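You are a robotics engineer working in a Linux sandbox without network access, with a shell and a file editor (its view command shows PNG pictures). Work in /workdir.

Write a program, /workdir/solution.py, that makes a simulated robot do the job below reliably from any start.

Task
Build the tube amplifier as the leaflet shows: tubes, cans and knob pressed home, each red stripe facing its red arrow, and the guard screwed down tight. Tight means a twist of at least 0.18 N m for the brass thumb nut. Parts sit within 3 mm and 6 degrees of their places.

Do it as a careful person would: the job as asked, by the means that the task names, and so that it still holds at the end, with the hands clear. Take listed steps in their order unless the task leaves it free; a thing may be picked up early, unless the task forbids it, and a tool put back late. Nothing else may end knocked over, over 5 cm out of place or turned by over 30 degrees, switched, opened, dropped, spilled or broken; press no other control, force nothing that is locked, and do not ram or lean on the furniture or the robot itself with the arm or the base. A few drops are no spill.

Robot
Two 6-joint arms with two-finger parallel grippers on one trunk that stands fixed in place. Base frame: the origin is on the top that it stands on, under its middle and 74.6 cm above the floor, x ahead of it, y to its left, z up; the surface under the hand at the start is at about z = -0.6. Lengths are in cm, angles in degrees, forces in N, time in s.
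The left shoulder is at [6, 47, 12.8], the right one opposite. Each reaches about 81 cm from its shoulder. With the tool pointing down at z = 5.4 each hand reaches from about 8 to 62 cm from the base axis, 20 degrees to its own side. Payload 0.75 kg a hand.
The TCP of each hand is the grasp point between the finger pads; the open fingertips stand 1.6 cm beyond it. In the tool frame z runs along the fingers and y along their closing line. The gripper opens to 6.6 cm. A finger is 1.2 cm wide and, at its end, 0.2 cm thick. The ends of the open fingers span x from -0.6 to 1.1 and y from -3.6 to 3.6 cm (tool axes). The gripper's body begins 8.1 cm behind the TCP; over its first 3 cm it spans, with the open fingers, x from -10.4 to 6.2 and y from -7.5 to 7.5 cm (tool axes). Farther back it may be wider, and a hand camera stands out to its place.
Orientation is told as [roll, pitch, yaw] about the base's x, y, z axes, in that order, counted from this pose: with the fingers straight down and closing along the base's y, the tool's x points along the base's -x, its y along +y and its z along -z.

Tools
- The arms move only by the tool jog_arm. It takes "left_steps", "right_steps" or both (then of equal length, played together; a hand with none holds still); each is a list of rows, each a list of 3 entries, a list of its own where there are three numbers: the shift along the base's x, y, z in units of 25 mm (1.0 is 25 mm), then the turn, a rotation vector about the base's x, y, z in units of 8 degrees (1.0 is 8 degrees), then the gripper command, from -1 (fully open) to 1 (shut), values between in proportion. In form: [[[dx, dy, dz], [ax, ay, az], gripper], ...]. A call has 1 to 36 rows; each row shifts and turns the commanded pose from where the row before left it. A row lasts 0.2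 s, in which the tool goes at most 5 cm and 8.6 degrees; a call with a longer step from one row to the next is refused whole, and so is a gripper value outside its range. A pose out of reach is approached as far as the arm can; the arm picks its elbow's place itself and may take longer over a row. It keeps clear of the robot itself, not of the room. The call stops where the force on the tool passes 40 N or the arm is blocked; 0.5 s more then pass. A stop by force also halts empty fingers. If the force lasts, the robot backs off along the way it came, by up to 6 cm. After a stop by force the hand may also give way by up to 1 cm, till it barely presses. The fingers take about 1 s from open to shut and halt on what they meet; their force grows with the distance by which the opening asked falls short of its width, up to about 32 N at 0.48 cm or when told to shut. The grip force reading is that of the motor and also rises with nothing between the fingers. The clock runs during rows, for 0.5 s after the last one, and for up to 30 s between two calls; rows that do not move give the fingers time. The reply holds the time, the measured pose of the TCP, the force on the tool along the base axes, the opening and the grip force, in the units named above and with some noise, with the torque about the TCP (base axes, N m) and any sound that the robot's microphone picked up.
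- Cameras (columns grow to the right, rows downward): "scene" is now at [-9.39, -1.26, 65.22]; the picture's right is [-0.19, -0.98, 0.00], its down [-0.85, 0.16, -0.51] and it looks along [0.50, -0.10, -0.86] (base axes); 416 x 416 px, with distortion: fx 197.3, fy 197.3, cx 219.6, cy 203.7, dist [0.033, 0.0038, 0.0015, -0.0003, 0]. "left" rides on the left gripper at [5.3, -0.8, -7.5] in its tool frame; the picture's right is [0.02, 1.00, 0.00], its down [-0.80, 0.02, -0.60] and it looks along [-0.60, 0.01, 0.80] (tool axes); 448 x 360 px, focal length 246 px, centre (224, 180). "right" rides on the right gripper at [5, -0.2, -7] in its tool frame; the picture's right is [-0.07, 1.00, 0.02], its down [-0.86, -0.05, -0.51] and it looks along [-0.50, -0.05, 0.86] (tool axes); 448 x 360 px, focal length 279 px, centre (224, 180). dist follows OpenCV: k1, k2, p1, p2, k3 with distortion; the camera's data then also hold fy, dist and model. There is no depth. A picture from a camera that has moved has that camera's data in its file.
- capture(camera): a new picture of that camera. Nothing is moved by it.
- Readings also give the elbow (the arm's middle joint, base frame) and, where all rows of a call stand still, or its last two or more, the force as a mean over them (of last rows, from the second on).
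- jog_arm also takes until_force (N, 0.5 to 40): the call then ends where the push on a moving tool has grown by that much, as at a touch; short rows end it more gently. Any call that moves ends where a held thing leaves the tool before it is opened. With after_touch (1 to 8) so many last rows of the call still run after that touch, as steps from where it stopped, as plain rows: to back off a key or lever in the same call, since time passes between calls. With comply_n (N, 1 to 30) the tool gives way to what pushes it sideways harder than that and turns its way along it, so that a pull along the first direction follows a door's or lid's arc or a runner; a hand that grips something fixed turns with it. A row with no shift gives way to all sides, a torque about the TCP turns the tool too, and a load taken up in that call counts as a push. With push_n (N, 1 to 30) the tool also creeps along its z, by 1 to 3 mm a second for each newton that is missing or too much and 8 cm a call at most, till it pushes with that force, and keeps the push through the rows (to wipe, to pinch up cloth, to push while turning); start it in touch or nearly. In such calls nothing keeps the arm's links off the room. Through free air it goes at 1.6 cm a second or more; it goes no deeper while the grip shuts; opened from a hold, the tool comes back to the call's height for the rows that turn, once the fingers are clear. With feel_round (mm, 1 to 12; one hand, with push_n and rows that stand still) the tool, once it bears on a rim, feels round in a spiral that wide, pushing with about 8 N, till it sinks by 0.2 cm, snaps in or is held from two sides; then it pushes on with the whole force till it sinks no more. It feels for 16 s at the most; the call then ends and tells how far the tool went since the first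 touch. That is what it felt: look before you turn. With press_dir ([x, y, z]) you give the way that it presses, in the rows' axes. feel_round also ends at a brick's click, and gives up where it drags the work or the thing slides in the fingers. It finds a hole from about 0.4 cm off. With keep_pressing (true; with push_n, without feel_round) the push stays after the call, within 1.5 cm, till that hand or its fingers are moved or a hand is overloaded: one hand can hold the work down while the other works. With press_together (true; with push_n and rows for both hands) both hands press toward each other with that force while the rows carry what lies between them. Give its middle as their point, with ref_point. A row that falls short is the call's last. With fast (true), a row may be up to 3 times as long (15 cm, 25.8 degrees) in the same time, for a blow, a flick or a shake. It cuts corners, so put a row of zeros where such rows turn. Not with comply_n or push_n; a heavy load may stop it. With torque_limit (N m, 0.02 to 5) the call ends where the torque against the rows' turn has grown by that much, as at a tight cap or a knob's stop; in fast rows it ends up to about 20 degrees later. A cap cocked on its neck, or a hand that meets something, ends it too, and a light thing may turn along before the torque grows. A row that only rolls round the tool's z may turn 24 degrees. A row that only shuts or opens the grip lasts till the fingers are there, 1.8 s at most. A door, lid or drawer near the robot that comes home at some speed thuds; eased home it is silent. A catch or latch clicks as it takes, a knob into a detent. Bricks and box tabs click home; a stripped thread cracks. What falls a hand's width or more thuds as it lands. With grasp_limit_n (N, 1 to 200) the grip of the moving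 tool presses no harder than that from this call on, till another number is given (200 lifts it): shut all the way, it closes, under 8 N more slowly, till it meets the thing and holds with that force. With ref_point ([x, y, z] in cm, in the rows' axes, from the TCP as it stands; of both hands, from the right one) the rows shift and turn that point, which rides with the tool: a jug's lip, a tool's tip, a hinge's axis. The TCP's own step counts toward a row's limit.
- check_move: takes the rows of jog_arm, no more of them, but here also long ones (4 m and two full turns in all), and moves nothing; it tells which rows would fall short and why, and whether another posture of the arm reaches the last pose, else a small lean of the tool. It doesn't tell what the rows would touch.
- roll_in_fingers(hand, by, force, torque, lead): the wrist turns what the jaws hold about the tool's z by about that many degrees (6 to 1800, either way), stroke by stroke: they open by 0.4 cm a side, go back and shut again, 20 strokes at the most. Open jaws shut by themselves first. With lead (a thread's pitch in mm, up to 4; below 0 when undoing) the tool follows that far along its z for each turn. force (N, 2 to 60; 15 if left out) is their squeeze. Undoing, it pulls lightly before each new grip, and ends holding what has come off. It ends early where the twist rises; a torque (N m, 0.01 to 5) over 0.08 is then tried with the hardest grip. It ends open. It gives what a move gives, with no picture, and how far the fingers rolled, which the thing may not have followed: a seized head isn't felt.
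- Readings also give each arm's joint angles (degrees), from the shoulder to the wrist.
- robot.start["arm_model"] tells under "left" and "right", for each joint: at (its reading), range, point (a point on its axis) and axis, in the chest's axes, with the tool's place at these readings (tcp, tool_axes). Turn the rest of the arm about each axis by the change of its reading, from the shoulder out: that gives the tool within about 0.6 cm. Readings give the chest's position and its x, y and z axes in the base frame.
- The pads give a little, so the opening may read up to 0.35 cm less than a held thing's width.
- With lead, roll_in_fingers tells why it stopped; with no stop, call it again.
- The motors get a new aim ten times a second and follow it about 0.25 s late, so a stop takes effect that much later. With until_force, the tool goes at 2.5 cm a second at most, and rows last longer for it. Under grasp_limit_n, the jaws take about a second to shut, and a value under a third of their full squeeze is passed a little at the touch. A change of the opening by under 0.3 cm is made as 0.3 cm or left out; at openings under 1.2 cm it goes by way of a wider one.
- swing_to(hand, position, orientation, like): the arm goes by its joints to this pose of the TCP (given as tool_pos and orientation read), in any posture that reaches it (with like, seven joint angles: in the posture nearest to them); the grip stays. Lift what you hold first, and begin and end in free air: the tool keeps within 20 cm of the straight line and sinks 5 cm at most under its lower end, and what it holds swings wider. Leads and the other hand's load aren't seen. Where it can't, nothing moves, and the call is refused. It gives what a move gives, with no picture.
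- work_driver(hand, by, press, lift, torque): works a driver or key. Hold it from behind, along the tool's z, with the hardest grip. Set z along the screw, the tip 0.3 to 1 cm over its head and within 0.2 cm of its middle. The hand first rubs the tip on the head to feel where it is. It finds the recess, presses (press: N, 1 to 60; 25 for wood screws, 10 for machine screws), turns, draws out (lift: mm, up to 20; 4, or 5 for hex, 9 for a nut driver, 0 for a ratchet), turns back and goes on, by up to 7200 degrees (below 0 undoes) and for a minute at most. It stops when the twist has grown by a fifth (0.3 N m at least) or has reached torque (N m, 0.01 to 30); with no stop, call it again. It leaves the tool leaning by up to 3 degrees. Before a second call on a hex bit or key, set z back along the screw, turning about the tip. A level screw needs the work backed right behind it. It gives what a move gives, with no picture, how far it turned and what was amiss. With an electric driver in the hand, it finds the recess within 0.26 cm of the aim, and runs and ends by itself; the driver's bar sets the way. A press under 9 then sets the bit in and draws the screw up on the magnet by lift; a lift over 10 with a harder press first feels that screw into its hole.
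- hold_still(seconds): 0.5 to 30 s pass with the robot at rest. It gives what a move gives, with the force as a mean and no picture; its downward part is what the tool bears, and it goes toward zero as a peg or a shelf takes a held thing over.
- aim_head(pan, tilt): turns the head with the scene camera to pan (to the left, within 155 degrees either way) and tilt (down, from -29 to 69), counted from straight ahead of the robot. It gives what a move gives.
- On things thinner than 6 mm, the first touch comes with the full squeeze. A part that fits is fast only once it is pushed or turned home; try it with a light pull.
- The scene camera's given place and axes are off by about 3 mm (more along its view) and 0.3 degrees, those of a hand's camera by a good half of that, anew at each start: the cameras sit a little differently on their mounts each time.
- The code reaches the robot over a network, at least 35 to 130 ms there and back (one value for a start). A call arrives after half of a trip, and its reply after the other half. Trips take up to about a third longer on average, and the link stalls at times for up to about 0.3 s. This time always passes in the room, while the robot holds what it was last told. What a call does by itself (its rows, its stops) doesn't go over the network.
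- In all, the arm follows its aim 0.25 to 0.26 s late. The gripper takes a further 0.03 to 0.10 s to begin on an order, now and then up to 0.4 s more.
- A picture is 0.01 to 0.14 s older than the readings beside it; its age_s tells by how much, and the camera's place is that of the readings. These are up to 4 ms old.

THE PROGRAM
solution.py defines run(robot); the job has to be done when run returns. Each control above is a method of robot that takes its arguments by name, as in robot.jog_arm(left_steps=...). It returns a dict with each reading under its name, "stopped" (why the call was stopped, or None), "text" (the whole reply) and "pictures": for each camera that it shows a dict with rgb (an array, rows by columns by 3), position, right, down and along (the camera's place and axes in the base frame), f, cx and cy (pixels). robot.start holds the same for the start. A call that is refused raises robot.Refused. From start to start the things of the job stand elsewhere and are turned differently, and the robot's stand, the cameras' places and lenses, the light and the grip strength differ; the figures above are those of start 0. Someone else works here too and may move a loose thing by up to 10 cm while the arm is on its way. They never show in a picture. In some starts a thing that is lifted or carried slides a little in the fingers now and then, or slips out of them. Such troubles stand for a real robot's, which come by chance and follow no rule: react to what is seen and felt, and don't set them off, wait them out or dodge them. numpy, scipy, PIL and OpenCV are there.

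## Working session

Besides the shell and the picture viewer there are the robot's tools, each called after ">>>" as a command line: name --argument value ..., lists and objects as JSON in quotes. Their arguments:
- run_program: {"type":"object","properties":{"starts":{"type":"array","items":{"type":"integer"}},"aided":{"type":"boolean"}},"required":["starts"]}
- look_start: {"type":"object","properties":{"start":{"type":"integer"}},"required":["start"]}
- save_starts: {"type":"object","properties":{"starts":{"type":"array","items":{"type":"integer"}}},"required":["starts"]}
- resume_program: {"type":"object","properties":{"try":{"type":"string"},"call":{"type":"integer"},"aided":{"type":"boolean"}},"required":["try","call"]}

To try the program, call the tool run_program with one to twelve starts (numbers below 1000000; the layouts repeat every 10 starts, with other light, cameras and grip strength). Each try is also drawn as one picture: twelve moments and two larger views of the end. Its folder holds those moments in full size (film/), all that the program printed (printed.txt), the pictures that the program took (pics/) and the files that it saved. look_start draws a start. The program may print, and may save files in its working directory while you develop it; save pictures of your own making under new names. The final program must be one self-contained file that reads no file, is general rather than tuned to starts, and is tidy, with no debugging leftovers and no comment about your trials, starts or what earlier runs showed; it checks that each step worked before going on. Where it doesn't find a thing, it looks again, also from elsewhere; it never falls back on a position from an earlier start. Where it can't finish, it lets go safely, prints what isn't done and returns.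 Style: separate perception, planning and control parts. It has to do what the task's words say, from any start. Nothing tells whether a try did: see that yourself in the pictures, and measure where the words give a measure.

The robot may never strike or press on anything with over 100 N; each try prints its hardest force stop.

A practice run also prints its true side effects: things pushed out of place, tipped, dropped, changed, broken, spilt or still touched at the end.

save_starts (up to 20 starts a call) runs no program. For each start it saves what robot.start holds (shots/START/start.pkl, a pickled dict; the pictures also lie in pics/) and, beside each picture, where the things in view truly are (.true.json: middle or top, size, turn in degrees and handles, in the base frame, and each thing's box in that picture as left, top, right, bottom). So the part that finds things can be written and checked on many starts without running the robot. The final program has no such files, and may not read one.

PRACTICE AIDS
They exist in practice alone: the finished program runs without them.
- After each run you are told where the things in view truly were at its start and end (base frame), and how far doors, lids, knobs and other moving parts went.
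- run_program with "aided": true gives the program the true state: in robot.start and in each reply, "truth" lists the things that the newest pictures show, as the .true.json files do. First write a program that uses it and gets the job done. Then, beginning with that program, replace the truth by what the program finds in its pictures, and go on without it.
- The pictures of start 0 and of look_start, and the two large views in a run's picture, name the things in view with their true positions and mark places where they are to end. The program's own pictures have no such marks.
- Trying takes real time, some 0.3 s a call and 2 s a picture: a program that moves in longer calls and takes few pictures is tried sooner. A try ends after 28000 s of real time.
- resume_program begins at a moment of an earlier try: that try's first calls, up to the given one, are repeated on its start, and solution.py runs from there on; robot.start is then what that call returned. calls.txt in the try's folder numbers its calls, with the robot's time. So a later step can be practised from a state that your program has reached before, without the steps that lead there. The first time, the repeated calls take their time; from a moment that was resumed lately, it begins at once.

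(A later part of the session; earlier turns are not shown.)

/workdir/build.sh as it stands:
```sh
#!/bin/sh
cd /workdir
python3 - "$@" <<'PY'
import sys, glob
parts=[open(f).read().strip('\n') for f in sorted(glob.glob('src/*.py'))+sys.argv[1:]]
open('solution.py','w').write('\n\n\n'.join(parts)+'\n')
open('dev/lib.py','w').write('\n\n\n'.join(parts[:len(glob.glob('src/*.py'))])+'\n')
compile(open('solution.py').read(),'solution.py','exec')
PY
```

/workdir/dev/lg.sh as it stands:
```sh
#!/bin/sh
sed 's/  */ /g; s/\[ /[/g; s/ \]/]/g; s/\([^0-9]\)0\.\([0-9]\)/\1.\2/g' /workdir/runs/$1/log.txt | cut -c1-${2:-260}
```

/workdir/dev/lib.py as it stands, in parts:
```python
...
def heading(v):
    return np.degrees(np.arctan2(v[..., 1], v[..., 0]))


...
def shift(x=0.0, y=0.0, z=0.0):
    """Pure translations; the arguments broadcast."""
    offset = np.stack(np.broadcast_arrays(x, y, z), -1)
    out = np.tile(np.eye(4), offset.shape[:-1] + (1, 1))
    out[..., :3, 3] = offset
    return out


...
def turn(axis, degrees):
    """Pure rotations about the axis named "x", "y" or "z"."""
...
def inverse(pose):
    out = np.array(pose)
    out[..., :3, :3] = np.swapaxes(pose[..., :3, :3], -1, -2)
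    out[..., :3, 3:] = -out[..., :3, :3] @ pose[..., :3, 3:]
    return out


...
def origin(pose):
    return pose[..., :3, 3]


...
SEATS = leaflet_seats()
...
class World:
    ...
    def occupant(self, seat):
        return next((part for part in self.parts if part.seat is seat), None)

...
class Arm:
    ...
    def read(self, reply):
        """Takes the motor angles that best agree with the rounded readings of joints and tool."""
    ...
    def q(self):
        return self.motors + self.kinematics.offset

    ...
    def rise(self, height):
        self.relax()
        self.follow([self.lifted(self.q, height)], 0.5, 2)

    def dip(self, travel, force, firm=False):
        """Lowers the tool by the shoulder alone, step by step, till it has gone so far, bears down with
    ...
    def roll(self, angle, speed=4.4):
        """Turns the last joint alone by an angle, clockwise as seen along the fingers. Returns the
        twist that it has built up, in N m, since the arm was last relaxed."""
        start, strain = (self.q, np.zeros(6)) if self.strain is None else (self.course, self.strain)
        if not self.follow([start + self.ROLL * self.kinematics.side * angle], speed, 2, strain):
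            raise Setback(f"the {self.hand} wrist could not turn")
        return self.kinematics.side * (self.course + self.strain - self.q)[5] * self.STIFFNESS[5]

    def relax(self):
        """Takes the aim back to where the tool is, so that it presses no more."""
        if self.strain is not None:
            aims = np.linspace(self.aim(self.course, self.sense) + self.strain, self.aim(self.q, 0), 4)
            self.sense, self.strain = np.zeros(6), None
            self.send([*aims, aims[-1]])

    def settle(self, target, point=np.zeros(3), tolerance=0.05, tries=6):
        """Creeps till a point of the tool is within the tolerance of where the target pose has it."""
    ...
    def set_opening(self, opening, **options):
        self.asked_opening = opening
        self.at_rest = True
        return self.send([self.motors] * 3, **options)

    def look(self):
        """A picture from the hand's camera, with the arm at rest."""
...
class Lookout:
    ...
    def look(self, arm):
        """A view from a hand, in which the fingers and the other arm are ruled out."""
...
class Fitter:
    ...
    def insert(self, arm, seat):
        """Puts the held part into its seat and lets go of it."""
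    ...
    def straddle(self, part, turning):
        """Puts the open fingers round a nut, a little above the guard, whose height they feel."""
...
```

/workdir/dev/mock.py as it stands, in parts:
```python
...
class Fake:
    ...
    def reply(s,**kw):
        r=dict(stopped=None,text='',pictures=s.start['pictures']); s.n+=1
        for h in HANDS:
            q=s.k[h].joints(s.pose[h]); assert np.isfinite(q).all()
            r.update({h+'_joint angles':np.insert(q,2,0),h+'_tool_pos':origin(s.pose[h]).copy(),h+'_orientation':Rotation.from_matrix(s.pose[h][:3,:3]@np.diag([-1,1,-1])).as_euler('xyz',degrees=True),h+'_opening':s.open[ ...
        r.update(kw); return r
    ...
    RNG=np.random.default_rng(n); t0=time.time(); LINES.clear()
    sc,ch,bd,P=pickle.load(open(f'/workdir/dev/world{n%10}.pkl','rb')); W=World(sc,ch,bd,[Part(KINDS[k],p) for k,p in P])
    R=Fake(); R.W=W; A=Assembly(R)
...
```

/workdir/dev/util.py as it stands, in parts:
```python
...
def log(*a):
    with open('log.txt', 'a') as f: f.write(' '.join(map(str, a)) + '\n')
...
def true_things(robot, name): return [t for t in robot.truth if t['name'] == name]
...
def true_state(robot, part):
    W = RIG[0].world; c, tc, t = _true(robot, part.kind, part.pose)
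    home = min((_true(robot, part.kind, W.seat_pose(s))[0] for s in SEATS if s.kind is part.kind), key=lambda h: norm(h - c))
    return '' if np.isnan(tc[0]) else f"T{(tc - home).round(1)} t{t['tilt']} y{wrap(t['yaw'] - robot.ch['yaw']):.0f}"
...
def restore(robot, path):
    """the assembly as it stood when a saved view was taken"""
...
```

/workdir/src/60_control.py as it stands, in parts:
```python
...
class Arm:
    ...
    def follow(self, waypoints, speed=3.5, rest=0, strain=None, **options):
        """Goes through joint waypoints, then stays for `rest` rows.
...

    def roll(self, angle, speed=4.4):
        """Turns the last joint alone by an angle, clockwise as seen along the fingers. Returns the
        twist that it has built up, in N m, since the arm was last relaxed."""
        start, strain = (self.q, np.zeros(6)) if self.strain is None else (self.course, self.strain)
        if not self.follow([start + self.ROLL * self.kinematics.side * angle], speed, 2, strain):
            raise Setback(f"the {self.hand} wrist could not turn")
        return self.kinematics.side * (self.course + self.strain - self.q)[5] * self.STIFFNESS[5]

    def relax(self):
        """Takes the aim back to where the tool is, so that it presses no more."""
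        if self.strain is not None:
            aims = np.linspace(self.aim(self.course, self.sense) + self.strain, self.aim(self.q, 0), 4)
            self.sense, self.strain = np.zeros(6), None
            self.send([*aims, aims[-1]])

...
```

>>> resume_program --try "018_start9" --call 97 --aided true

```text
start 9: the program ran to its end; ended at 353 s after 40 calls; force stops 0; side effects: none; picture: runs/019_start9/film.png
truly, at the start (base frame, cm): amplifier chassis middle [39.0, -3.4, 8.7], turned -91.0 degrees; guard pillar middle [44.2, -22.4, 5.6], turned 106.0 degrees; guard pillar middle [39.4, -28.9, 5.6], turned 22.0 degrees; tube guard middle [23.5, -26.3, 2.4], turned 62.0 degrees; large vacuum tube middle [36.9, 11.3, 2.2], turned -99.0 degrees; large vacuum tube middle [39.5, 25.4, 2.2], turned 173.0 degrees; small vacuum tube middle [22.9, 7.2, 1.8], turned -15.0 degrees; small vacuum tube middle [17.0, 6.5, 0.9], turned -78.0 degrees; capacitor can middle [43.3, 16.7, 2.0], turned 149.0 degrees; capacitor can middle [18.5, 24.7, 1.1], turned -165.0 degrees; brass thumb nut middle [27.4, -32.4, 1.6], turned 9.0 degrees; brass thumb nut middle [12.8, -29.9, 0.6], turned 105.0 degrees; volume knob middle [16.5, 15.3, 0.7], turned -159.0 degrees; amplifier project board middle [35.1, -2.0, 1.3], turned -93.0 degrees; amplifier leaflet middle [63.9, 13.3, 12.6], turned -95.0 degrees
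truly, at the end (base frame, cm): amplifier chassis middle [39.0, -3.4, 8.7], turned -91.0 degrees; guard pillar middle [44.2, -22.4, 5.6], turned 106.0 degrees; guard pillar middle [39.4, -28.9, 5.6], turned 22.0 degrees; tube guard middle [23.5, -26.3, 2.4], turned 62.0 degrees; large vacuum tube middle [37.0, 11.3, 2.2], turned -99.0 degrees; large vacuum tube middle [39.5, 25.4, 2.2], turned 173.0 degrees; small vacuum tube middle [22.9, 7.2, 1.8], turned -15.0 degrees; small vacuum tube middle [17.0, 6.5, 0.9], turned -78.0 degrees; capacitor can middle [43.9, 4.4, 8.2], turned 176.0 degrees; capacitor can middle [18.5, 24.7, 1.1], turned -165.0 degrees; brass thumb nut middle [27.4, -32.4, 1.6], turned 9.0 degrees; brass thumb nut middle [12.8, -29.9, 0.6], turned 105.0 degrees; volume knob middle [16.5, 15.3, 0.7], turned -159.0 degrees; amplifier project board middle [35.1, -2.0, 1.3], turned -93.0 degrees; amplifier leaflet middle [63.9, 13.3, 12.6], turned -95.0 degrees; purple band t-shirt middle [31.8, 56.8, 4.2], its own corners (two of the hem, then the upper outer ends) [[18.8, 57.4, 0.3], [32.7, 59.2, 0.1], [21.0, 45.0, 0.0], [24.2, 63.6, 0.0]], the middle of its top edge [44.5, 53.3, 0.4], 13% lying open
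```

```bash
cd /workdir; dev/lg.sh 019_start9 150
```

```text
 chassis [.01 -.04 .04 .02 -.01 -0.] .95 55
 hover T[-.5 .3 1.1] t1 y-95
 dip 0:24/12 2:24/11 4:24/11 7:26/21 i 1 [-5. -6. 9.]
 rim [-.59 -.07 1.22] T[-.6 .1 .8] t1 y-95
 hover T[-0. .2 1.4] t1 y-95
 dip 0:20/3 0:19/6 0:60/3 1:64/2 2:72/2 4:80/3 7:95/2 i 2 [10. 14. 16.]
 felt .34 [.02 -.03 .88] T[-0. .1 .5] t0 y-95
[0. 0. 0. 0. 0. 0.] [.05 -.12 .4 .08 -.7 .02] [.06 .11 .85] T[-0. .2 .5] t1 y-95 False [-7. -9. 2.]
[0. 0. -.1 0. .2 0.] [.05 -.25 .64 .09 -.89 .01] [.05 .11 .86] T[-0. .2 .5] t1 y-95 False [-8. -10. -0.]
[-0. 0. -.3 -.1 .6 0.] [.05 -.23 .61 .08 -.86 .02] [.05 .1 .85] T[-0. .2 .5] t1 y-95 False [-3. -4. 4.]
[-0. 0. -.3 -.5 1.3 0.] [.04 .26 -.52 -.12 .5 -.17] [-0. -.05 .85] T[-0. .1 .5] t0 y-94 False [-8. -12. 2.]
[-0. 0. -.1 -.1 .6 0.] [.04 .29 -.58 -.12 .53 -.17] [0. -.04 .85] T[-0. .1 .5] t0 y-94 False [-12. -14. 4.]
[-0. 0. .7 -.6 .6 0.] [.05 .21 -.19 -.12 .01 -.19] [.05 .01 .76] T[-0. .2 .4] t0 y-94 False [3. 4. 16.]
[-0. 0. 1.2 -1.2 1. 0.] [.13 -.01 .23 -.49 .16 -.14] [-.05 -.18 .68] T[-.1 .1 .4] t2 y-94 False [-5. -6. 14.]
[-0. 0. 1.7 -2. 1.5 0.] [.22 .04 .65 -1.12 .24 -.1] [-.07 -.43 .31] T[-.1 -.1 .1] t6 y-94 True [5. 8. 21.]
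 dip 0:3/11 0:2/10 2:3/10 0:3/1 2:3/2 5:12/6 10:20/13 14:57/31 snap i 4 [5. 8. 21.]
rock 3 [.26 -.05 1.06 -1.28 .23 -.08] [-.15 -.56 .14] T[-.1 -.1 .1] t6 y-94 True [10. 14. 25.]
rock 5 [.29 .12 1.42 -1.26 -.37 -.35] [-.12 -.48 -.21] T[-.1 -0. .1] t3 y-93 True [-5. -2. 11.]
rock 8 [.19 .61 1.53 -1.19 -.17 -.27] [-.18 -.67 -.84] T[-.1 .1 0.] t1 y-93 True [2. 6. 12.]
T[-.1 .1 0.] t1 y-93
rss 136 cpu 2
```

```bash
cd /workdir; cat > dev/e12.py <<'E'
@guarded
def run(robot):
    A = restore(robot, '/workdir/runs/018_start3/views/057.pkl'); F = A.fitter; part = A.world.occupant(SEATS[-2])
    turning = F.planner.turning(part); arm = turning.arm; h = arm.hand
    def L(t):
        ch = true_things(robot, 'amplifier chassis'); ch = ch[0] if ch else robot.ch
        log(t, origin(arm.pose - tool), round(arm.q[5], 1), arm.opening, true_state(robot, part), ch['centre'], ch['yaw'], arm.torque[2], np.round(arm.reply[h + '_force']))
    tool = F.straddle(part, turning); tool = shift(z=.2) @ tool
    arm.roll(-arm.kinematics.side * arm.q[5]); arm.relax(); tool = tool @ turn('z', heading((inverse(tool) @ arm.pose)[:3, 0])); arm.settle(tool, Z); L('start')
    for k in range(4):
        r = robot.roll_in_fingers(hand=h, by=720, force=15, lead=1.0); arm.read(r); arm.look(); L(f'rolled {robot.clock}')
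    arm.sense = np.zeros(6)
    arm.set_opening(0.0, grasp_limit_n=200); L('shut')
    arm.dip(1, 10); L('push')
    for k in range(16):
        tw = arm.roll(0.7, .5); L(f'tw {tw:.2f}')
        if tw > .42: break
    arm.read(robot.hold_still(seconds=2)); L('still')
    arm.relax(); arm.set_opening(3.4); L('open'); arm.rise(.3); arm.set_opening(0.0)
    for k in range(10):
        tw = arm.roll(0.7, .5); L(f'tw {tw:.2f}')
        if tw > .42: break
    arm.relax(); arm.set_opening(3.4); arm.rise(3); L('end')
E
./build.sh dev/util.py dev/e12.py
```

```text
(no output)
```

>>> resume_program --try "018_start3" --call 289 --aided true

```text
start 3: the program ran to its end; ended at 973 s after 66 calls; force stops 0; side effects: none; picture: runs/020_start3/film.png
truly, at the start (base frame, cm): amplifier chassis middle [37.6, 17.2, 8.7], turned -92.0 degrees; guard pillar middle [40.2, -2.8, 5.5], turned 65.0 degrees; guard pillar middle [43.8, -11.2, 5.5], turned -150.0 degrees; tube guard middle [22.9, -8.1, 2.0], turned 88.0 degrees; large vacuum tube middle [43.7, 54.0, 1.9], turned -40.0 degrees; large vacuum tube middle [45.5, 43.7, 1.9], turned 22.0 degrees; small vacuum tube middle [21.6, 24.9, 1.4], turned -79.0 degrees; small vacuum tube middle [17.3, 56.2, 0.5], turned 149.0 degrees; capacitor can middle [39.8, 32.8, 1.6], turned -24.0 degrees; capacitor can middle [20.1, 20.5, 1.6], turned -100.0 degrees; brass thumb nut middle [15.6, -8.4, 0.2], turned 134.0 degrees; brass thumb nut middle [14.1, 7.7, 0.2], turned -42.0 degrees; volume knob middle [16.1, 31.7, 0.3], turned -7.0 degrees; duster middle [26.3, -38.4, 0.9], its own corners [[20.6, -36.1, 0.7], [20.9, -44.2, -0.5], [34.7, -32.1, -0.5], [29.7, -24.7, -0.3]], 32% lying open; amplifier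 project board middle [34.7, 17.3, 0.9], turned -92.0 degrees
truly, at the end (base frame, cm): amplifier chassis middle [37.6, 17.2, 8.7], turned -92.0 degrees; guard pillar middle [37.5, 27.7, 10.4], turned -51.0 degrees; guard pillar middle [36.7, 6.6, 10.4], turned -165.0 degrees; tube guard middle [37.1, 17.1, 15.7], turned 88.0 degrees; large vacuum tube middle [43.7, 54.0, 1.9], turned -39.0 degrees; large vacuum tube middle [45.5, 43.7, 1.9], turned 22.0 degrees; small vacuum tube middle [21.6, 24.9, 1.4], turned -79.0 degrees; small vacuum tube middle [17.3, 56.2, 0.5], turned 149.0 degrees; capacitor can middle [39.8, 32.8, 1.6], turned -24.0 degrees; capacitor can middle [20.1, 20.5, 1.6], turned -100.0 degrees; brass thumb nut middle [15.6, -8.4, 0.2], turned 134.0 degrees; brass thumb nut middle [37.6, 27.7, 16.9], turned 56.0 degrees; volume knob middle [16.1, 31.7, 0.3], turned -7.0 degrees; amplifier project board middle [34.7, 17.3, 0.9], turned -92.0 degrees; amplifier leaflet middle [65.5, 37.1, 11.8], turned -93.0 degrees; duster middle [26.3, -38.4, 0.9], its own corners [[20.6, -36.1, 0.7], [20.9, -44.2, -0.5], [34.7, -32.1, -0.5], [29.7, -24.7, -0.3]], 32% lying open
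```

```bash
cd /workdir; dev/lg.sh 020_start3 300
```

```text
 chassis [.03 .01 .04 -0. .02 -.01] 1.0 61
 dip 0:5/3 0:48/4 0:63/4 0:73/5 4:74/4 i 3 [-6. 3. 3.]
 straddle left 55 0 [.05 -.07 -.28]
start [.03 -.01 .01] .3 3.5 T[0. -0. .6] t0 y112 [37.6, 17.2, 8.7] -92.0 -.01 [3. -0. -0.]
 # 21 roll_in_fingers 684.5 fingers rolled: 720.0 | strokes: 6
rolled 684.5 [-.03 -.02 -.39] -7.0 6.59 T[0. -0. .4] t0 y110 [37.6, 17.2, 8.7] -92.0 -.02 [2. -1. 1.]
 # 23 roll_in_fingers 759.0 fingers rolled: 345.0 | strokes: 5
rolled 759.0 [-.15 .14 -.44] -146.5 6.54 T[0. -0. .3] t0 y123 [37.6, 17.2, 8.7] -92.0 .03 [-0. -0. 2.]
 # 25 roll_in_fingers 824.5 fingers rolled: 120.0 | strokes: 3
rolled 824.5 [.14 .17 -.45] -147.3 6.6 T[0. -0. .3] t0 y-5 [37.6, 17.2, 8.7] -92.0 .01 [0. 0. 5.]
 # 27 roll_in_fingers 913.9 fingers rolled: 182.0 | strokes: 5
rolled 913.9 [-.07 -.06 -.11] -147.3 6.6 T[0. -0. .2] t0 y166 [37.6, 17.2, 8.7] -92.0 .0 [2. -2. 4.]
shut [-.07 -.03 -.12] -147.4 2.38 T[0. -0. .2] t0 y166 [37.6, 17.2, 8.7] -92.0 -.02 [-3. 3. -0.]
 dip 0:0/1 5:0/1 11:1/1 i None [-4. 5. 17.]
push [-.07 -.03 -.13] -147.4 2.38 T[0. -0. .2] t0 y166 [37.6, 17.2, 8.7] -92.0 -.04 [-4. 5. 17.]
tw .03 [-.05 -.01 -.29] -147.9 2.38 T[0. -0. .2] t0 y165 [37.6, 17.2, 8.7] -92.0 .1 [-2. 2. 17.]
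tw .07 [-.05 -.01 -.3] -148.4 2.38 T[0. -0. .2] t0 y165 [37.6, 17.2, 8.7] -92.0 .05 [-5. 4. 16.]
tw .11 [-.04 -.01 -.29] -148.9 2.38 T[0. -0. .2] t0 y164 [37.6, 17.2, 8.7] -92.0 .04 [-6. 6. 13.]
tw .05 [-.05 -.01 -.29] -149.9 2.38 T[0. -0. .2] t0 y163 [37.6, 17.2, 8.7] -92.0 .06 [-6. 6. 13.]
tw .11 [-.05 -.02 -.3] -150.3 2.38 T[0. -0. .2] t0 y163 [37.6, 17.2, 8.7] -92.0 .07 [-3. 5. 14.]
tw .03 [-.04 -.01 -.3] -151.4 2.38 T[0. -0. .2] t0 y162 [37.6, 17.2, 8.7] -92.0 .01 [-6. 6. 13.]
tw .05 [-.05 -.01 -.31] -152.0 2.38 T[0. -0. .2] t0 y161 [37.6, 17.2, 8.7] -92.0 .03 [-4. 3. 14.]
tw .09 [-.04 -.01 -.31] -152.5 2.38 T[0. -0. .2] t0 y161 [37.6, 17.2, 8.7] -92.0 .04 [-5. 4. 15.]
tw .12 [-.05 -.01 -.32] -153.0 2.38 T[0. -0. .2] t0 y160 [37.6, 17.2, 8.7] -92.0 .02 [-6. 6. 13.]
tw .09 [-.05 -.01 -.32] -153.9 2.38 T[0. -0. .2] t0 y159 [37.6, 17.2, 8.7] -92.0 .09 [1. 1. 18.]
tw .12 [-.05 -.01 -.31] -154.4 2.38 T[0. -0. .2] t0 y159 [37.6, 17.2, 8.7] -92.0 .04 [-5. 6. 16.]
tw .04 [-.05 -.01 -.32] -155.6 2.38 T[0. -0. .2] t0 y158 [37.6, 17.2, 8.7] -92.0 .04 [-5. 5. 16.]
tw .08 [-.06 -.02 -.33] -156.0 2.38 T[0. -0. .2] t0 y157 [37.6, 17.2, 8.7] -92.0 .05 [-1. 1. 18.]
tw .13 [-.05 -.01 -.32] -156.5 2.38 T[0. -0. .2] t0 y157 [37.6, 17.2, 8.7] -92.0 .07 [-1. 3. 17.]
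tw .12 [-.05 -.03 -.32] -157.2 2.38 T[0. -0. .2] t0 y156 [37.6, 17.2, 8.7] -92.0 .05 [-3. 4. 14.]
tw .11 [-.05 -.02 -.33] -158.0 2.38 T[0. -0. .2] t0 y155 [37.6, 17.2, 8.7] -92.0 .09 [1. 1. 16.]
still [-.05 -.03 -.35] -158.2 2.38 T[0. -0. .2] t0 y155 [37.6, 17.2, 8.7] -92.0 .05 [-0. 1. 17.]
open [-.06 -.05 -.35] -158.3 3.38 T[0. -0. .2] t0 y155 [37.6, 17.2, 8.7] -92.0 -.02 [1. 1. 2.]
tw .09 [-0. -.04 -.35] -158.5 2.38 T[0. -0. .2] t0 y155 [37.6, 17.2, 8.7] -92.0 .05 [2. -1. 1.]
tw .06 [-0. -.04 -.36] -159.4 2.38 T[0. -0. .2] t0 y154 [37.6, 17.2, 8.7] -92.0 .03 [9. -5. 0.]
tw .07 [-0. -.05 -.35] -160.0 2.38 T[0. -0. .2] t0 y153 [37.6, 17.2, 8.7] -92.0 .02 [5. -2. -0.]
tw .07 [0. -.03 -.35] -160.7 2.38 T[0. -0. .2] t0 y152 [37.6, 17.2, 8.7] -92.0 .06 [5. -3. 0.]
tw .04 [0. -.03 -.35] -161.6 2.38 T[0. -0. .2] t0 y151 [37.6, 17.2, 8.7] -92.0 .03 [7. -4. 0.]
tw .06 [-0. -.03 -.34] -162.2 2.38 T[0. -0. .2] t0 y151 [37.6, 17.2, 8.7] -92.0 .05 [6. -5. 0.]
tw .02 [-0. -.03 -.34] -163.1 2.38 T[0. -0. .2] t0 y150 [37.6, 17.2, 8.7] -92.0 .05 [6. -4. -0.]
tw .08 [-0. -.03 -.34] -163.5 2.38 T[0. -0. .2] t0 y149 [37.6, 17.2, 8.7] -92.0 .03 [3. -3. -4.]
tw .10 [-.01 -.03 -.35] -164.1 2.38 T[0. -0. .2] t0 y149 [37.6, 17.2, 8.7] -92.0 .03 [8. -5. -0.]
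tw .05 [-.01 -.04 -.35] -165.0 2.38 T[0. -0. .2] t0 y148 [37.6, 17.2, 8.7] -92.0 .03 [7. -6. -0.]
end [-.46 .23 2.43] -164.6 3.38 T[0. -0. .2] t0 y148 [37.6, 17.2, 8.7] -92.0 .01 [7. -4. 0.]
rss 136 cpu 2
```

```bash
cd /workdir; python3 - <<'E'
import sys; sys.path.insert(0,'/workdir/dev'); from ed import *
cut('src/60_control.py','    def roll(self','    def relax(self','''    def roll(self, angle, speed=4.4, **options):
        """Turns the last joint alone by an angle, clockwise as seen along the fingers. Returns False if
        the robot cut the turn short."""
        start, strain = (self.q, np.zeros(6)) if self.strain is None else (self.course, self.strain)
        return self.follow([start + self.ROLL * self.kinematics.side * angle], speed, 2, strain, **options)

    def twist(self):
        """What the last joint's turns have built up since the arm was last relaxed, in N m."""
        return 0.0 if self.strain is None else self.kinematics.side * (self.course - self.q)[5] * self.STIFFNESS[5]

''')
E
cat > dev/e12.py <<'E'
@guarded
def run(robot):
    A = restore(robot, '/workdir/runs/018_start3/views/057.pkl'); F = A.fitter; part = A.world.occupant(SEATS[-2])
    turning = F.planner.turning(part); arm = turning.arm; h = arm.hand
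    def L(t):
        ch = true_things(robot, 'amplifier chassis'); ch = ch[0] if ch else robot.ch
        log(t, origin(arm.pose - tool).round(1), round(arm.q[5], 1), true_state(robot, part), ch['yaw'], arm.torque[2])
    tool = F.straddle(part, turning); tool = shift(z=.2) @ tool
    for k in range(6):
        arm.roll(-130 - arm.kinematics.side * arm.q[5]); arm.relax(); tool = tool @ turn('z', heading((inverse(tool) @ arm.pose)[:3, 0])); arm.settle(tool, Z)
        arm.set_opening(0.0, grasp_limit_n=200); L('shut')
        free = arm.roll(270, 1.8, torque_limit=.15); L(f'rolled {robot.clock}')
        if not free: break
        arm.relax(); arm.set_opening(3.4)
    arm.relax(); arm.roll(-30, 1); L('back'); arm.relax()
    for k in range(22):
        arm.roll(2, .5); tw = arm.twist(); L(f'tw {tw:.2f}')
        if tw > .35: break
    arm.relax(); arm.dip(1, 12); L('push')
    for k in range(14):
        arm.roll(1, .5); tw = arm.twist(); L(f'tw {tw:.2f}')
        if tw > .45: break
    arm.read(robot.hold_still(seconds=2)); L(f'still {arm.twist():.2f}')
    arm.relax(); arm.set_opening(3.4); arm.rise(3); L('end')
E
./build.sh dev/util.py dev/e12.py
```

```text
(no output)
```

>>> resume_program --try "020_start3" --call 66 --aided true

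```text
start 3: the program ran to its end; ended at 492 s after 131 calls; force stops 0; side effects: none; picture: runs/021_start3/film.png
truly, at the start (base frame, cm): amplifier chassis middle [37.6, 17.2, 8.7], turned -92.0 degrees; guard pillar middle [40.2, -2.8, 5.5], turned 65.0 degrees; guard pillar middle [43.8, -11.2, 5.5], turned -150.0 degrees; tube guard middle [22.9, -8.1, 2.0], turned 88.0 degrees; large vacuum tube middle [43.7, 54.0, 1.9], turned -40.0 degrees; large vacuum tube middle [45.5, 43.7, 1.9], turned 22.0 degrees; small vacuum tube middle [21.6, 24.9, 1.4], turned -79.0 degrees; small vacuum tube middle [17.3, 56.2, 0.5], turned 149.0 degrees; capacitor can middle [39.8, 32.8, 1.6], turned -24.0 degrees; capacitor can middle [20.1, 20.5, 1.6], turned -100.0 degrees; brass thumb nut middle [15.6, -8.4, 0.2], turned 134.0 degrees; brass thumb nut middle [14.1, 7.7, 0.2], turned -42.0 degrees; volume knob middle [16.1, 31.7, 0.3], turned -7.0 degrees; duster middle [26.3, -38.4, 0.9], its own corners [[20.6, -36.1, 0.7], [20.9, -44.2, -0.5], [34.7, -32.1, -0.5], [29.7, -24.7, -0.3]], 32% lying open; amplifier project board middle [34.7, 17.3, 0.9], turned -92.0 degrees
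truly, at the end (base frame, cm): amplifier chassis middle [37.7, 17.2, 8.7], turned -92.0 degrees; guard pillar middle [40.2, -2.8, 5.5], turned 65.0 degrees; guard pillar middle [43.8, -11.2, 5.5], turned -150.0 degrees; tube guard middle [22.9, -8.1, 2.0], turned 88.0 degrees; large vacuum tube middle [43.7, 54.0, 1.9], turned -40.0 degrees; large vacuum tube middle [45.5, 43.7, 1.9], turned 22.0 degrees; small vacuum tube middle [21.6, 24.9, 1.4], turned -79.0 degrees; small vacuum tube middle [17.3, 56.2, 0.5], turned 149.0 degrees; capacitor can middle [39.8, 32.8, 1.6], turned -24.0 degrees; capacitor can middle [20.1, 20.5, 1.6], turned -100.0 degrees; brass thumb nut middle [15.6, -8.4, 0.2], turned 134.0 degrees; brass thumb nut middle [14.1, 7.7, 0.2], turned -42.0 degrees; volume knob middle [16.1, 31.7, 0.3], turned -7.0 degrees; amplifier project board middle [34.7, 17.3, 0.9], turned -92.0 degrees; amplifier leaflet middle [65.5, 37.1, 11.8], turned -93.0 degrees; duster middle [26.3, -38.4, 0.9], its own corners [[20.6, -36.1, 0.7], [20.9, -44.2, -0.5], [34.7, -32.1, -0.5], [29.7, -24.7, -0.3]], 32% lying open
```

```bash
cd /workdir; tail -1 runs/020_start3/calls.txt; dev/lg.sh 021_start3 300
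```

```text
355 973.4 s jog_arm
 chassis [.02 .04 .03 -0. .02 -.03] 1.0 61
 dip 0:33/7 4:33/8 i -1 [2. -0. 5.]
 straddle left 55 0 [-.03 -.16 .21]
shut [-0. -0. .1] 129.7 T[-23.5 -20. -16.5] t0 y50 -92.0 .04
rolled 207.5 [.1 0. 0.] -140.4 T[-23.6 -20. -16.5] t0 y50 -92.0 .08
shut [-0. -0. -0.] 130.4 T[-23.6 -20. -16.5] t0 y50 -92.0 .0
rolled 247.8 [-0. 0. -0.] -139.1 T[-23.6 -20. -16.5] t0 y50 -92.0 .08
shut [-0. -0. -.1] 129.9 T[-23.6 -20. -16.5] t0 y50 -92.0 -.02
rolled 291.9 [0. 0. -0.] -139.2 T[-23.6 -20. -16.5] t0 y50 -92.0 .13
shut [-0. -0. -0.] 130.0 T[-23.6 -20. -16.5] t0 y50 -92.0 .0
rolled 333.3 [-.1 -0. -.2] -139.5 T[-23.6 -20. -16.5] t0 y50 -92.0 .12
shut [-0. -0. .2] 130.5 T[-23.6 -20. -16.5] t0 y50 -92.0 -.03
rolled 369.3 [-0. -0. .2] -139.4 T[-23.6 -20. -16.5] t0 y50 -92.0 .02
shut [-0. 0. -.1] 129.6 T[-23.6 -20. -16.5] t0 y50 -92.0 .01
rolled 408.0 [-0. 0. -.2] -139.9 T[-23.6 -20. -16.5] t0 y50 -92.0 .09
back [0. 0. -.2] -109.8 T[-23.6 -20. -16.5] t0 y50 -92.0 -.04
tw .01 [0. -0. -.2] -111.7 T[-23.6 -20. -16.5] t0 y50 -92.0 .05
tw .01 [0. -0. -.2] -113.7 T[-23.6 -20. -16.5] t0 y50 -92.0 .04
tw .03 [0. -0. -.2] -115.6 T[-23.6 -20. -16.5] t0 y50 -92.0 .03
tw .03 [0. -0. -.2] -117.6 T[-23.6 -20. -16.5] t0 y50 -92.0 .01
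tw .05 [0. 0. -.2] -119.5 T[-23.6 -20. -16.5] t0 y50 -92.0 .05
tw .05 [0. 0. -.2] -121.5 T[-23.6 -20. -16.5] t0 y50 -92.0 .03
tw .03 [.1 0. -.2] -123.6 T[-23.6 -20. -16.5] t0 y50 -92.0 .04
tw .01 [.1 0. -.2] -125.7 T[-23.6 -20. -16.5] t0 y50 -92.0 .02
tw .01 [0. 0. -.2] -127.7 T[-23.6 -20. -16.5] t0 y50 -92.0 .04
tw .02 [0. 0. -.2] -129.6 T[-23.6 -20. -16.5] t0 y50 -92.0 .04
tw .05 [0. .1 -.2] -131.5 T[-23.6 -20. -16.5] t0 y50 -92.0 .02
tw .05 [0. .1 -.2] -133.5 T[-23.6 -20. -16.5] t0 y50 -92.0 .04
tw -.00 [0. .1 -.3] -135.8 T[-23.6 -20. -16.5] t0 y50 -92.0 .03
tw -.03 [0. .1 -.3] -137.9 T[-23.6 -20. -16.5] t0 y50 -92.0 .02
tw .01 [0. .1 -.3] -139.7 T[-23.6 -20. -16.5] t0 y50 -92.0 .03
tw .07 [.1 .1 -.3] -141.4 T[-23.6 -20. -16.5] t0 y50 -92.0 .03
tw .01 [0. .1 -.3] -143.7 T[-23.6 -20. -16.5] t0 y50 -92.0 .0
tw .05 [0. 0. -.3] -145.5 T[-23.6 -20. -16.5] t0 y50 -92.0 .04
tw .01 [-0. .1 -.3] -147.7 T[-23.6 -20. -16.5] t0 y50 -92.0 .03
tw .03 [-0. .1 -.3] -149.6 T[-23.6 -20. -16.5] t0 y50 -92.0 .04
tw .05 [0. .2 -.3] -151.5 T[-23.6 -20. -16.5] t0 y50 -92.0 .04
tw .05 [-.1 -0. -.3] -153.5 T[-23.6 -20. -16.5] t0 y50 -92.0 .03
 dip 0:14/5 2:45/7 2:74/7 1:115/19 i 4 [-1. 2. 2.]
push [-0. .1 -1.5] -153.6 T[-23.6 -20. -16.5] t0 y50 -92.0 .0
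tw .04 [-.1 .1 -1.6] -154.4 T[-23.6 -20. -16.5] t0 y50 -92.0 -.01
tw .11 [-0. .1 -1.6] -155.0 T[-23.6 -20. -16.5] t0 y50 -92.0 .02
tw .09 [-.1 .1 -1.6] -156.1 T[-23.6 -20. -16.5] t0 y50 -92.0 .04
tw .07 [-0. .1 -1.6] -157.2 T[-23.6 -20. -16.5] t0 y50 -92.0 .07
tw .05 [-.1 .1 -1.6] -158.3 T[-23.6 -20. -16.5] t0 y50 -92.0 .03
tw .04 [-0. .1 -1.7] -159.4 T[-23.6 -20. -16.5] t0 y50 -92.0 .01
tw .06 [-0. .1 -1.7] -160.3 T[-23.6 -20. -16.5] t0 y50 -92.0 .01
tw .07 [-0. .1 -1.7] -161.2 T[-23.6 -20. -16.5] t0 y50 -92.0 .07
tw .02 [-.1 0. -1.7] -162.5 T[-23.6 -20. -16.5] t0 y50 -92.0 .01
tw .02 [-0. .1 -1.7] -163.5 T[-23.6 -20. -16.5] t0 y50 -92.0 .02
tw .06 [-.1 .2 -1.7] -164.3 T[-23.6 -20. -16.5] t0 y50 -92.0 .02
tw .05 [-.2 .2 -1.7] -165.3 T[-23.6 -20. -16.5] t0 y50 -92.0 -.01
tw .07 [-.2 .2 -1.7] -166.2 T[-23.6 -20. -16.5] t0 y50 -92.0 .01
tw .07 [-.2 .2 -1.7] -167.2 T[-23.6 -20. -16.5] t0 y50 -92.0 .03
still .07 [-.2 .2 -1.7] -167.2 T[-23.6 -20. -16.5] t0 y50 -92.0 .04
end [-.6 .3 1.1] -167.1 T[-23.6 -20. -16.5] t0 y50 -92.0 .03
rss 136 cpu 2
```

>>> resume_program --try "020_start3" --call 355 --aided true

```text
start 3: the program ran to its end; ended at 1206 s after 106 calls; force stops 0; side effects: none; picture: runs/022_start3/film.png
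truly, at the start (base frame, cm): amplifier chassis middle [37.6, 17.2, 8.7], turned -92.0 degrees; guard pillar middle [40.2, -2.8, 5.5], turned 65.0 degrees; guard pillar middle [43.8, -11.2, 5.5], turned -150.0 degrees; tube guard middle [22.9, -8.1, 2.0], turned 88.0 degrees; large vacuum tube middle [43.7, 54.0, 1.9], turned -40.0 degrees; large vacuum tube middle [45.5, 43.7, 1.9], turned 22.0 degrees; small vacuum tube middle [21.6, 24.9, 1.4], turned -79.0 degrees; small vacuum tube middle [17.3, 56.2, 0.5], turned 149.0 degrees; capacitor can middle [39.8, 32.8, 1.6], turned -24.0 degrees; capacitor can middle [20.1, 20.5, 1.6], turned -100.0 degrees; brass thumb nut middle [15.6, -8.4, 0.2], turned 134.0 degrees; brass thumb nut middle [14.1, 7.7, 0.2], turned -42.0 degrees; volume knob middle [16.1, 31.7, 0.3], turned -7.0 degrees; duster middle [26.3, -38.4, 0.9], its own corners [[20.6, -36.1, 0.7], [20.9, -44.2, -0.5], [34.7, -32.1, -0.5], [29.7, -24.7, -0.3]], 32% lying open; amplifier project board middle [34.7, 17.3, 0.9], turned -92.0 degrees
truly, at the end (base frame, cm): amplifier chassis middle [37.7, 17.2, 8.7], turned -92.0 degrees; guard pillar middle [37.6, 27.7, 10.4], turned -51.0 degrees; guard pillar middle [36.7, 6.6, 10.4], turned -165.0 degrees; tube guard middle [37.1, 17.1, 15.7], turned 88.0 degrees; large vacuum tube middle [43.7, 54.0, 1.9], turned -39.0 degrees; large vacuum tube middle [45.5, 43.7, 1.9], turned 22.0 degrees; small vacuum tube middle [21.6, 24.9, 1.4], turned -79.0 degrees; small vacuum tube middle [17.3, 56.2, 0.5], turned 149.0 degrees; capacitor can middle [39.8, 32.8, 1.6], turned -24.0 degrees; capacitor can middle [20.1, 20.5, 1.6], turned -100.0 degrees; brass thumb nut middle [15.6, -8.4, 0.2], turned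 134.0 degrees; brass thumb nut middle [37.7, 27.7, 16.7], turned -100.0 degrees; volume knob middle [16.1, 31.7, 0.3], turned -7.0 degrees; amplifier project board middle [34.7, 17.3, 0.9], turned -92.0 degrees; amplifier leaflet middle [65.5, 37.1, 11.8], turned -93.0 degrees; duster middle [26.3, -38.4, 0.9], its own corners [[20.6, -36.1, 0.7], [20.9, -44.2, -0.5], [34.7, -32.1, -0.5], [29.7, -24.7, -0.3]], 32% lying open
```

```bash
cd /workdir; dev/lg.sh 022_start3 300 | awk '/^tw/{gsub(/\[[^]]*\]/,"");gsub(/ T t0/,"");printf "%s;",$0;next}{print}'
```

```text
 chassis [0. -0. .04 -0. .02 .05] 1.0 60
 dip 0:27/8 2:40/7 3:57/9 1:71/9 4:71/9 i -1 [-4. 2. 1.]
 straddle left 55 0 [-.09 -.02 -.27]
shut [-0. .1 .1] 129.7 T[0. -0. .2] t0 y147 -92.0 .02
rolled 1026.4 [-.1 0. .1] -139.5 T[0. -0. .2] t0 y-123 -92.0 .05
shut [-0. -.1 0.] 130.2 T[0. -0. .2] t0 y-123 -92.0 -.05
rolled 1063.2 [0. 0. -.1] -139.5 T[0. -0. .1] t0 y-33 -92.0 .08
shut [-0. -0. 0.] 129.7 T[0. -0. .1] t0 y-33 -92.0 -.06
rolled 1102.8 [.1 0. -0.] -139.6 T[0. -0. -0.] t0 y57 -92.0 .04
shut [0. -0. -.1] 130.9 T[0. -0. -0.] t0 y57 -92.0 -.01
 # 60 jog_arm 1126.7 stopped in row 19 (left hand): the torque grew by the amount asked; the commanded pose is now the measured one
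rolled 1126.7 [-0. -0. -.1] 74.5 T[0. -0. -0.] t0 y1 -92.0 -.18
back [0. -0. -.1] 104.9 T[0. -0. -0.] t0 y31 -92.0 -.05
tw .13  104.0 y30 -92.0 .12;tw .17  102.2 y28 -92.0 .09;tw .09  99.8 y26 -92.0 .07;tw .11  97.9 y24 -92.0 .09;tw .16  96.2 y22 -92.0 .06;tw .09  93.8 y20 -92.0 .12;tw .15  92.1 y18 -92.0 .05;tw .15  90.1 y16 -92.0 .09;tw .13  88.0 y14 -92.0 .12;tw .20  86.4 y12 -92.0 .13;tw .17  84.2 y10 -92.0 .16;tw .20  82.4 y8 -92.0 .09;tw .21  80.5 y6 -92.0 .19;tw .20  78.4 y4 -92.0 .18;tw .24  76.6 y2 -92.0 .19;tw .22  74.5 y0 -92.0 .24;tw .27  72.8 y-1 -92.0 .26;tw .30  70.9 y-2 -92.0 .33;tw .28  68.8 y-4 -92.0 .32;tw .31  67.0 y-5 -92.0 .39;tw .37  65.3 y-6 -92.0 .39; dip 1:0/1 5:1/2 10:2/1 13:2/1 i 4 [1. -1. 21.]
push [0. -0. -.1] 66.0 T[-.1 -0. -0.] t0 y-6 -92.0 .07
tw .26  65.8 y-6 -92.0 .15;tw .28  64.9 y-6 -92.0 .28;tw .29  64.0 y-7 -92.0 .33;tw .28  62.9 y-7 -92.0 .31;tw .29  62.0 y-7 -92.0 .32;tw .28  60.9 y-7 -92.0 .33;tw .28  59.9 y-7 -92.0 .34;tw .26  58.8 y-7 -92.0 .31;tw .26  57.8 y-7 -92.0 .29;tw .24  56.7 y-7 -92.0 .29;tw .21  55.5 y-7 -92.0 .24;tw .22  54.6 y-8 -92.0 .35;tw .29  54.0 y-8 -92.0 .33;tw .28  52.9 y-8 -92.0 .27;still .15 [-.2 -.1 -.5] 52.2 T[0. -0. -0.] t0 y-8 -92.0 .07
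end [-.6 .1 2.1] 52.6 T[0. -0. -0.] t0 y-8 -92.0 .02
rss 136 cpu 2
```

```bash
cd /workdir; for s in 0 4; do dev/lg.sh 018_start$s 130 | grep -v -E '^ (at|hover|shut|seating|take|hold)' | sed -n '/== pillar by V1/,/== thumb/p' | head -44; done
```

```text
== pillar by V1 68 163.5 0
 confirm 1.04 [.03 -.06 .1] 0
 pick .7 right 45@[.0,.1,3.4] 3.4 [49.54 -38.16 .47]
 chassis [-.06 .01 -.03 -.02 .03 .03] 1.0 64
 dip 0:21/1 0:56/3 2:72/4 6:76/10 7:124/66 i 2 [-1. 2. 12.]
 rim [.62 -.82 11.39] T[.7 -1.1 11.8] t11 y-14
 dip 0:12/4 0:30/2 4:31/2 7:66/34 i 2 [-3. 1. 12.]
 felt .21 [-.09 -.44 11.19] T[-.1 -1.3 11.8] t21 y-15
 dip 0:4/1 0:29/11 0:59/8 2:60/8 8:80/39 i 3 [-7. -1. 9.]
 felt .43 [.07 -.64 10.97] T[.1 -2. 11.5] t32 y-16
 dip 0:-3/8 0:26/13 1:44/13 0:100/17 0:110/17 0:133/18 0:167/17 1:176/15 4:194/19 i 3 [-0. 4. 5.]
 felt 1.51 [.27 .07 9.9] T[.4 -1.4 10.4] t33 y-17
 dip 0:18/2 0:53/2 0:71/1 1:90/2 0:135/15 1:146/16 0:195/35 i 2 [-2. 7. 5.]
 pushed [-.45 .34 -.44] T[-.2 1. .7] t2 y-15
 released T[-.4 1. -0.] t0 y-15
 confirm 1.0 [-.43 .96 -.15] 0
SETBACK 146 8 the pillar by V1 is not home ['secure']
 confirm 1.01 [.02 .2 -.13] 5
 confirm .98 [-.16 .27 -.02] 2
 pick .8 right 45@[.0,.1,3.4] 3.4 [43.35 -22.03 5.25]
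 chassis [-.1 .06 -.03 -0. .01 -.03] 1.0 122
 dip 0:17/6 1:35/7 1:69/3 4:76/3 10:81/8 i 2 [4. 4. 16.]
 rim [-.62 -.07 11.78] T[-.7 -0. 11.8] t2 y-14
 dip 0:-2/2 0:37/6 2:50/5 2:120/21 0:166/25 0:170/15 2:168/14 2:233/27 i 1 [-5. 2. 2.]
 felt 1.71 [-.02 -.3 10.07] T[.1 -.1 10.1] t1 y-14
 dip 0:29/1 1:55/4 3:71/8 i 0 [0. 3. 4.]
 pushed [-.03 -.18 .33] T[-0. -0. .4] t0 y-15
 released T[-0. -0. -0.] t0 y-15
 confirm 1.02 [-.02 .03 -.09] 0
== pillar by V4 199 450.4 18
 confirm 1.11 [.01 -.09 -.03] 0
 pick .8 right 45@[.0,.1,3.4] 3.4 [47. -33.21 .38]
 chassis [-.09 .04 -.01 0. 0. .06] 1.0 35
 dip 0:-0/0 0:14/5 0:54/5 0:94/11 0:120/12 0:124/15 0:127/14 0:127/14 0:216/20 i 3 [-7. -6. -1.]
 rim [.87 .37 10.72] T[1. .4 11.] t1 y-94
 dip 0:3/2 0:30/4 2:31/5 0:142/17 1:128/9 2:144/9 2:204/18 i 2 [-3. -0. 2.]
 felt 1.53 [.03 -.21 9.71] T[.1 -.1 9.9] t1 y-93
 dip 0:48/2 0:69/3 0:110/1 0:132/3 1:135/2 2:152/5 4:153/4 i 0 [-2. -1. 10.]
 pushed [-.06 -.19 -.29] T[-0. -.1 -0.] t0 y-93
 released T[-0. -.1 -0.] t0 y-93
 confirm .85 [-.07 .24 -.12] 2
== guard 265 571.1 26
 confirm .83 [-.01 -.06 .06] 0
 pick .4 right 0@[.0,.0,.3] 6.0 [27.85 -37.29 1.78]
== pillar by V1 70 169.6 0
 confirm .94 [.02 -.14 .01] 1
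 pick 1.1 left 45@[.0,-.1,3.3] 3.4 [45.15 -14.92 .24]
 chassis [-.22 .04 -.05 .01 -0. .03] .95 111
 dip 0:16/2 0:58/1 0:89/4 0:98/2 5:99/3 7:160/88 i 1 [2. 3. 12.]
 rim [.86 .98 10.58] T[.9 2.3 10.9] t24 y24
 dip 0:25/4 0:59/7 1:66/7 3:81/12 4:158/46 7:159/46 i 0 [-2. -2. 8.]
 felt .96 [-.19 .48 9.92] T[.1 2.6 9.7] t47 y30
 dip 0:18/4 0:53/3 0:94/3 0:115/3 0:126/4 0:147/6 0:170/9 i 0 [-5. -7. 5.]
 pushed [-.62 -.68 -.46] T[-.5 -.8 .4] t2 y19
 released T[-.6 -.8 -.1] t0 y20
 confirm .97 [-.41 .05 -.19] 5
SETBACK 132 8 the pillar by V1 is not home ['secure']
 confirm .95 [-.48 .01 -.21] 4
 confirm .93 [-.06 -.08 .01] 0
 pick .7 left 60@[.0,.1,3.3] 3.4 [38.38 22.32 4.8]
 chassis [-.19 .04 -.05 -.04 .03 .14] 1.0 81
 dip 0:30/4 3:41/4 4:97/37 8:116/58 i -2 [-0. -0. 12.]
 rim [-.46 .91 11.07] T[-.8 1. 11.4] t4 y11
 dip 0:14/1 0:36/2 2:46/2 7:52/5 i 2 [-4. -1. 13.]
 felt -.01 [.01 -.02 11.1] T[-.2 .1 11.5] t5 y8
 dip 0:22/9 0:53/9 2:62/15 2:134/27 4:151/27 7:153/28 i 2 [1. -7. 9.]
 felt 1.08 [.28 .54 10.] T[.2 .8 10.3] t10 y8
 dip 0:15/1 0:43/3 0:61/5 0:85/7 0:105/12 0:126/13 0:135/15 1:147/16 i 1 [-0. 1. 5.]
 pushed [-.04 .05 -.48] T[0. -0. -.1] t1 y7
 released T[-.1 -0. -.1] t0 y7
 confirm .56 [.09 0. -.01] 2
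== pillar by V4 204 443.4 18
 confirm .89 [-.02 -.06 .05] 0
 pick .8 right 45@[-.0,.1,3.3] 3.4 [43.47 -21.86 .22]
 chassis [-.03 -.05 .02 .01 .01 .03] 1.0 99
 dip 0:10/5 0:45/6 0:82/6 0:83/5 1:83/10 4:84/10 7:85/11 i 1 [-6. -1. 11.]
 rim [.72 .04 11.35] T[.7 .1 11.4] t1 y-107
 dip 0:18/8 0:58/8 0:88/11 0:108/12 0:163/14 0:167/13 0:168/14 2:168/14 0:284/29 i 1 [-2. 2. 3.]
 felt 2.4 [.04 -.29 8.93] T[.1 -.1 9.] t1 y-107
 dip 0:28/7 0:70/6 0:97/7 0:117/3 1:130/4 3:135/5 4:135/6 i 0 [-5. -2. 9.]
 pushed [.04 -.21 -.2] T[0. -.1 -.1] t0 y-108
 released T[.1 0. -.1] t0 y-108
 confirm .56 [.25 .12 .21] 2
== guard 265 562.2 26
 confirm .91 [.02 -.01 -.06] 0
 pick 1.5 left 26@[.0,.0,.3] 5.8 [26.5 -17.52 1.53]
 chassis [-.13 .01 -.03 -.01 .03 .12] 1.0 54
 dip 0:9/11 0:46/11 1:58/9 1:89/4 5:89/5 7:90/4 i 2 [6. -6. 14.]
```

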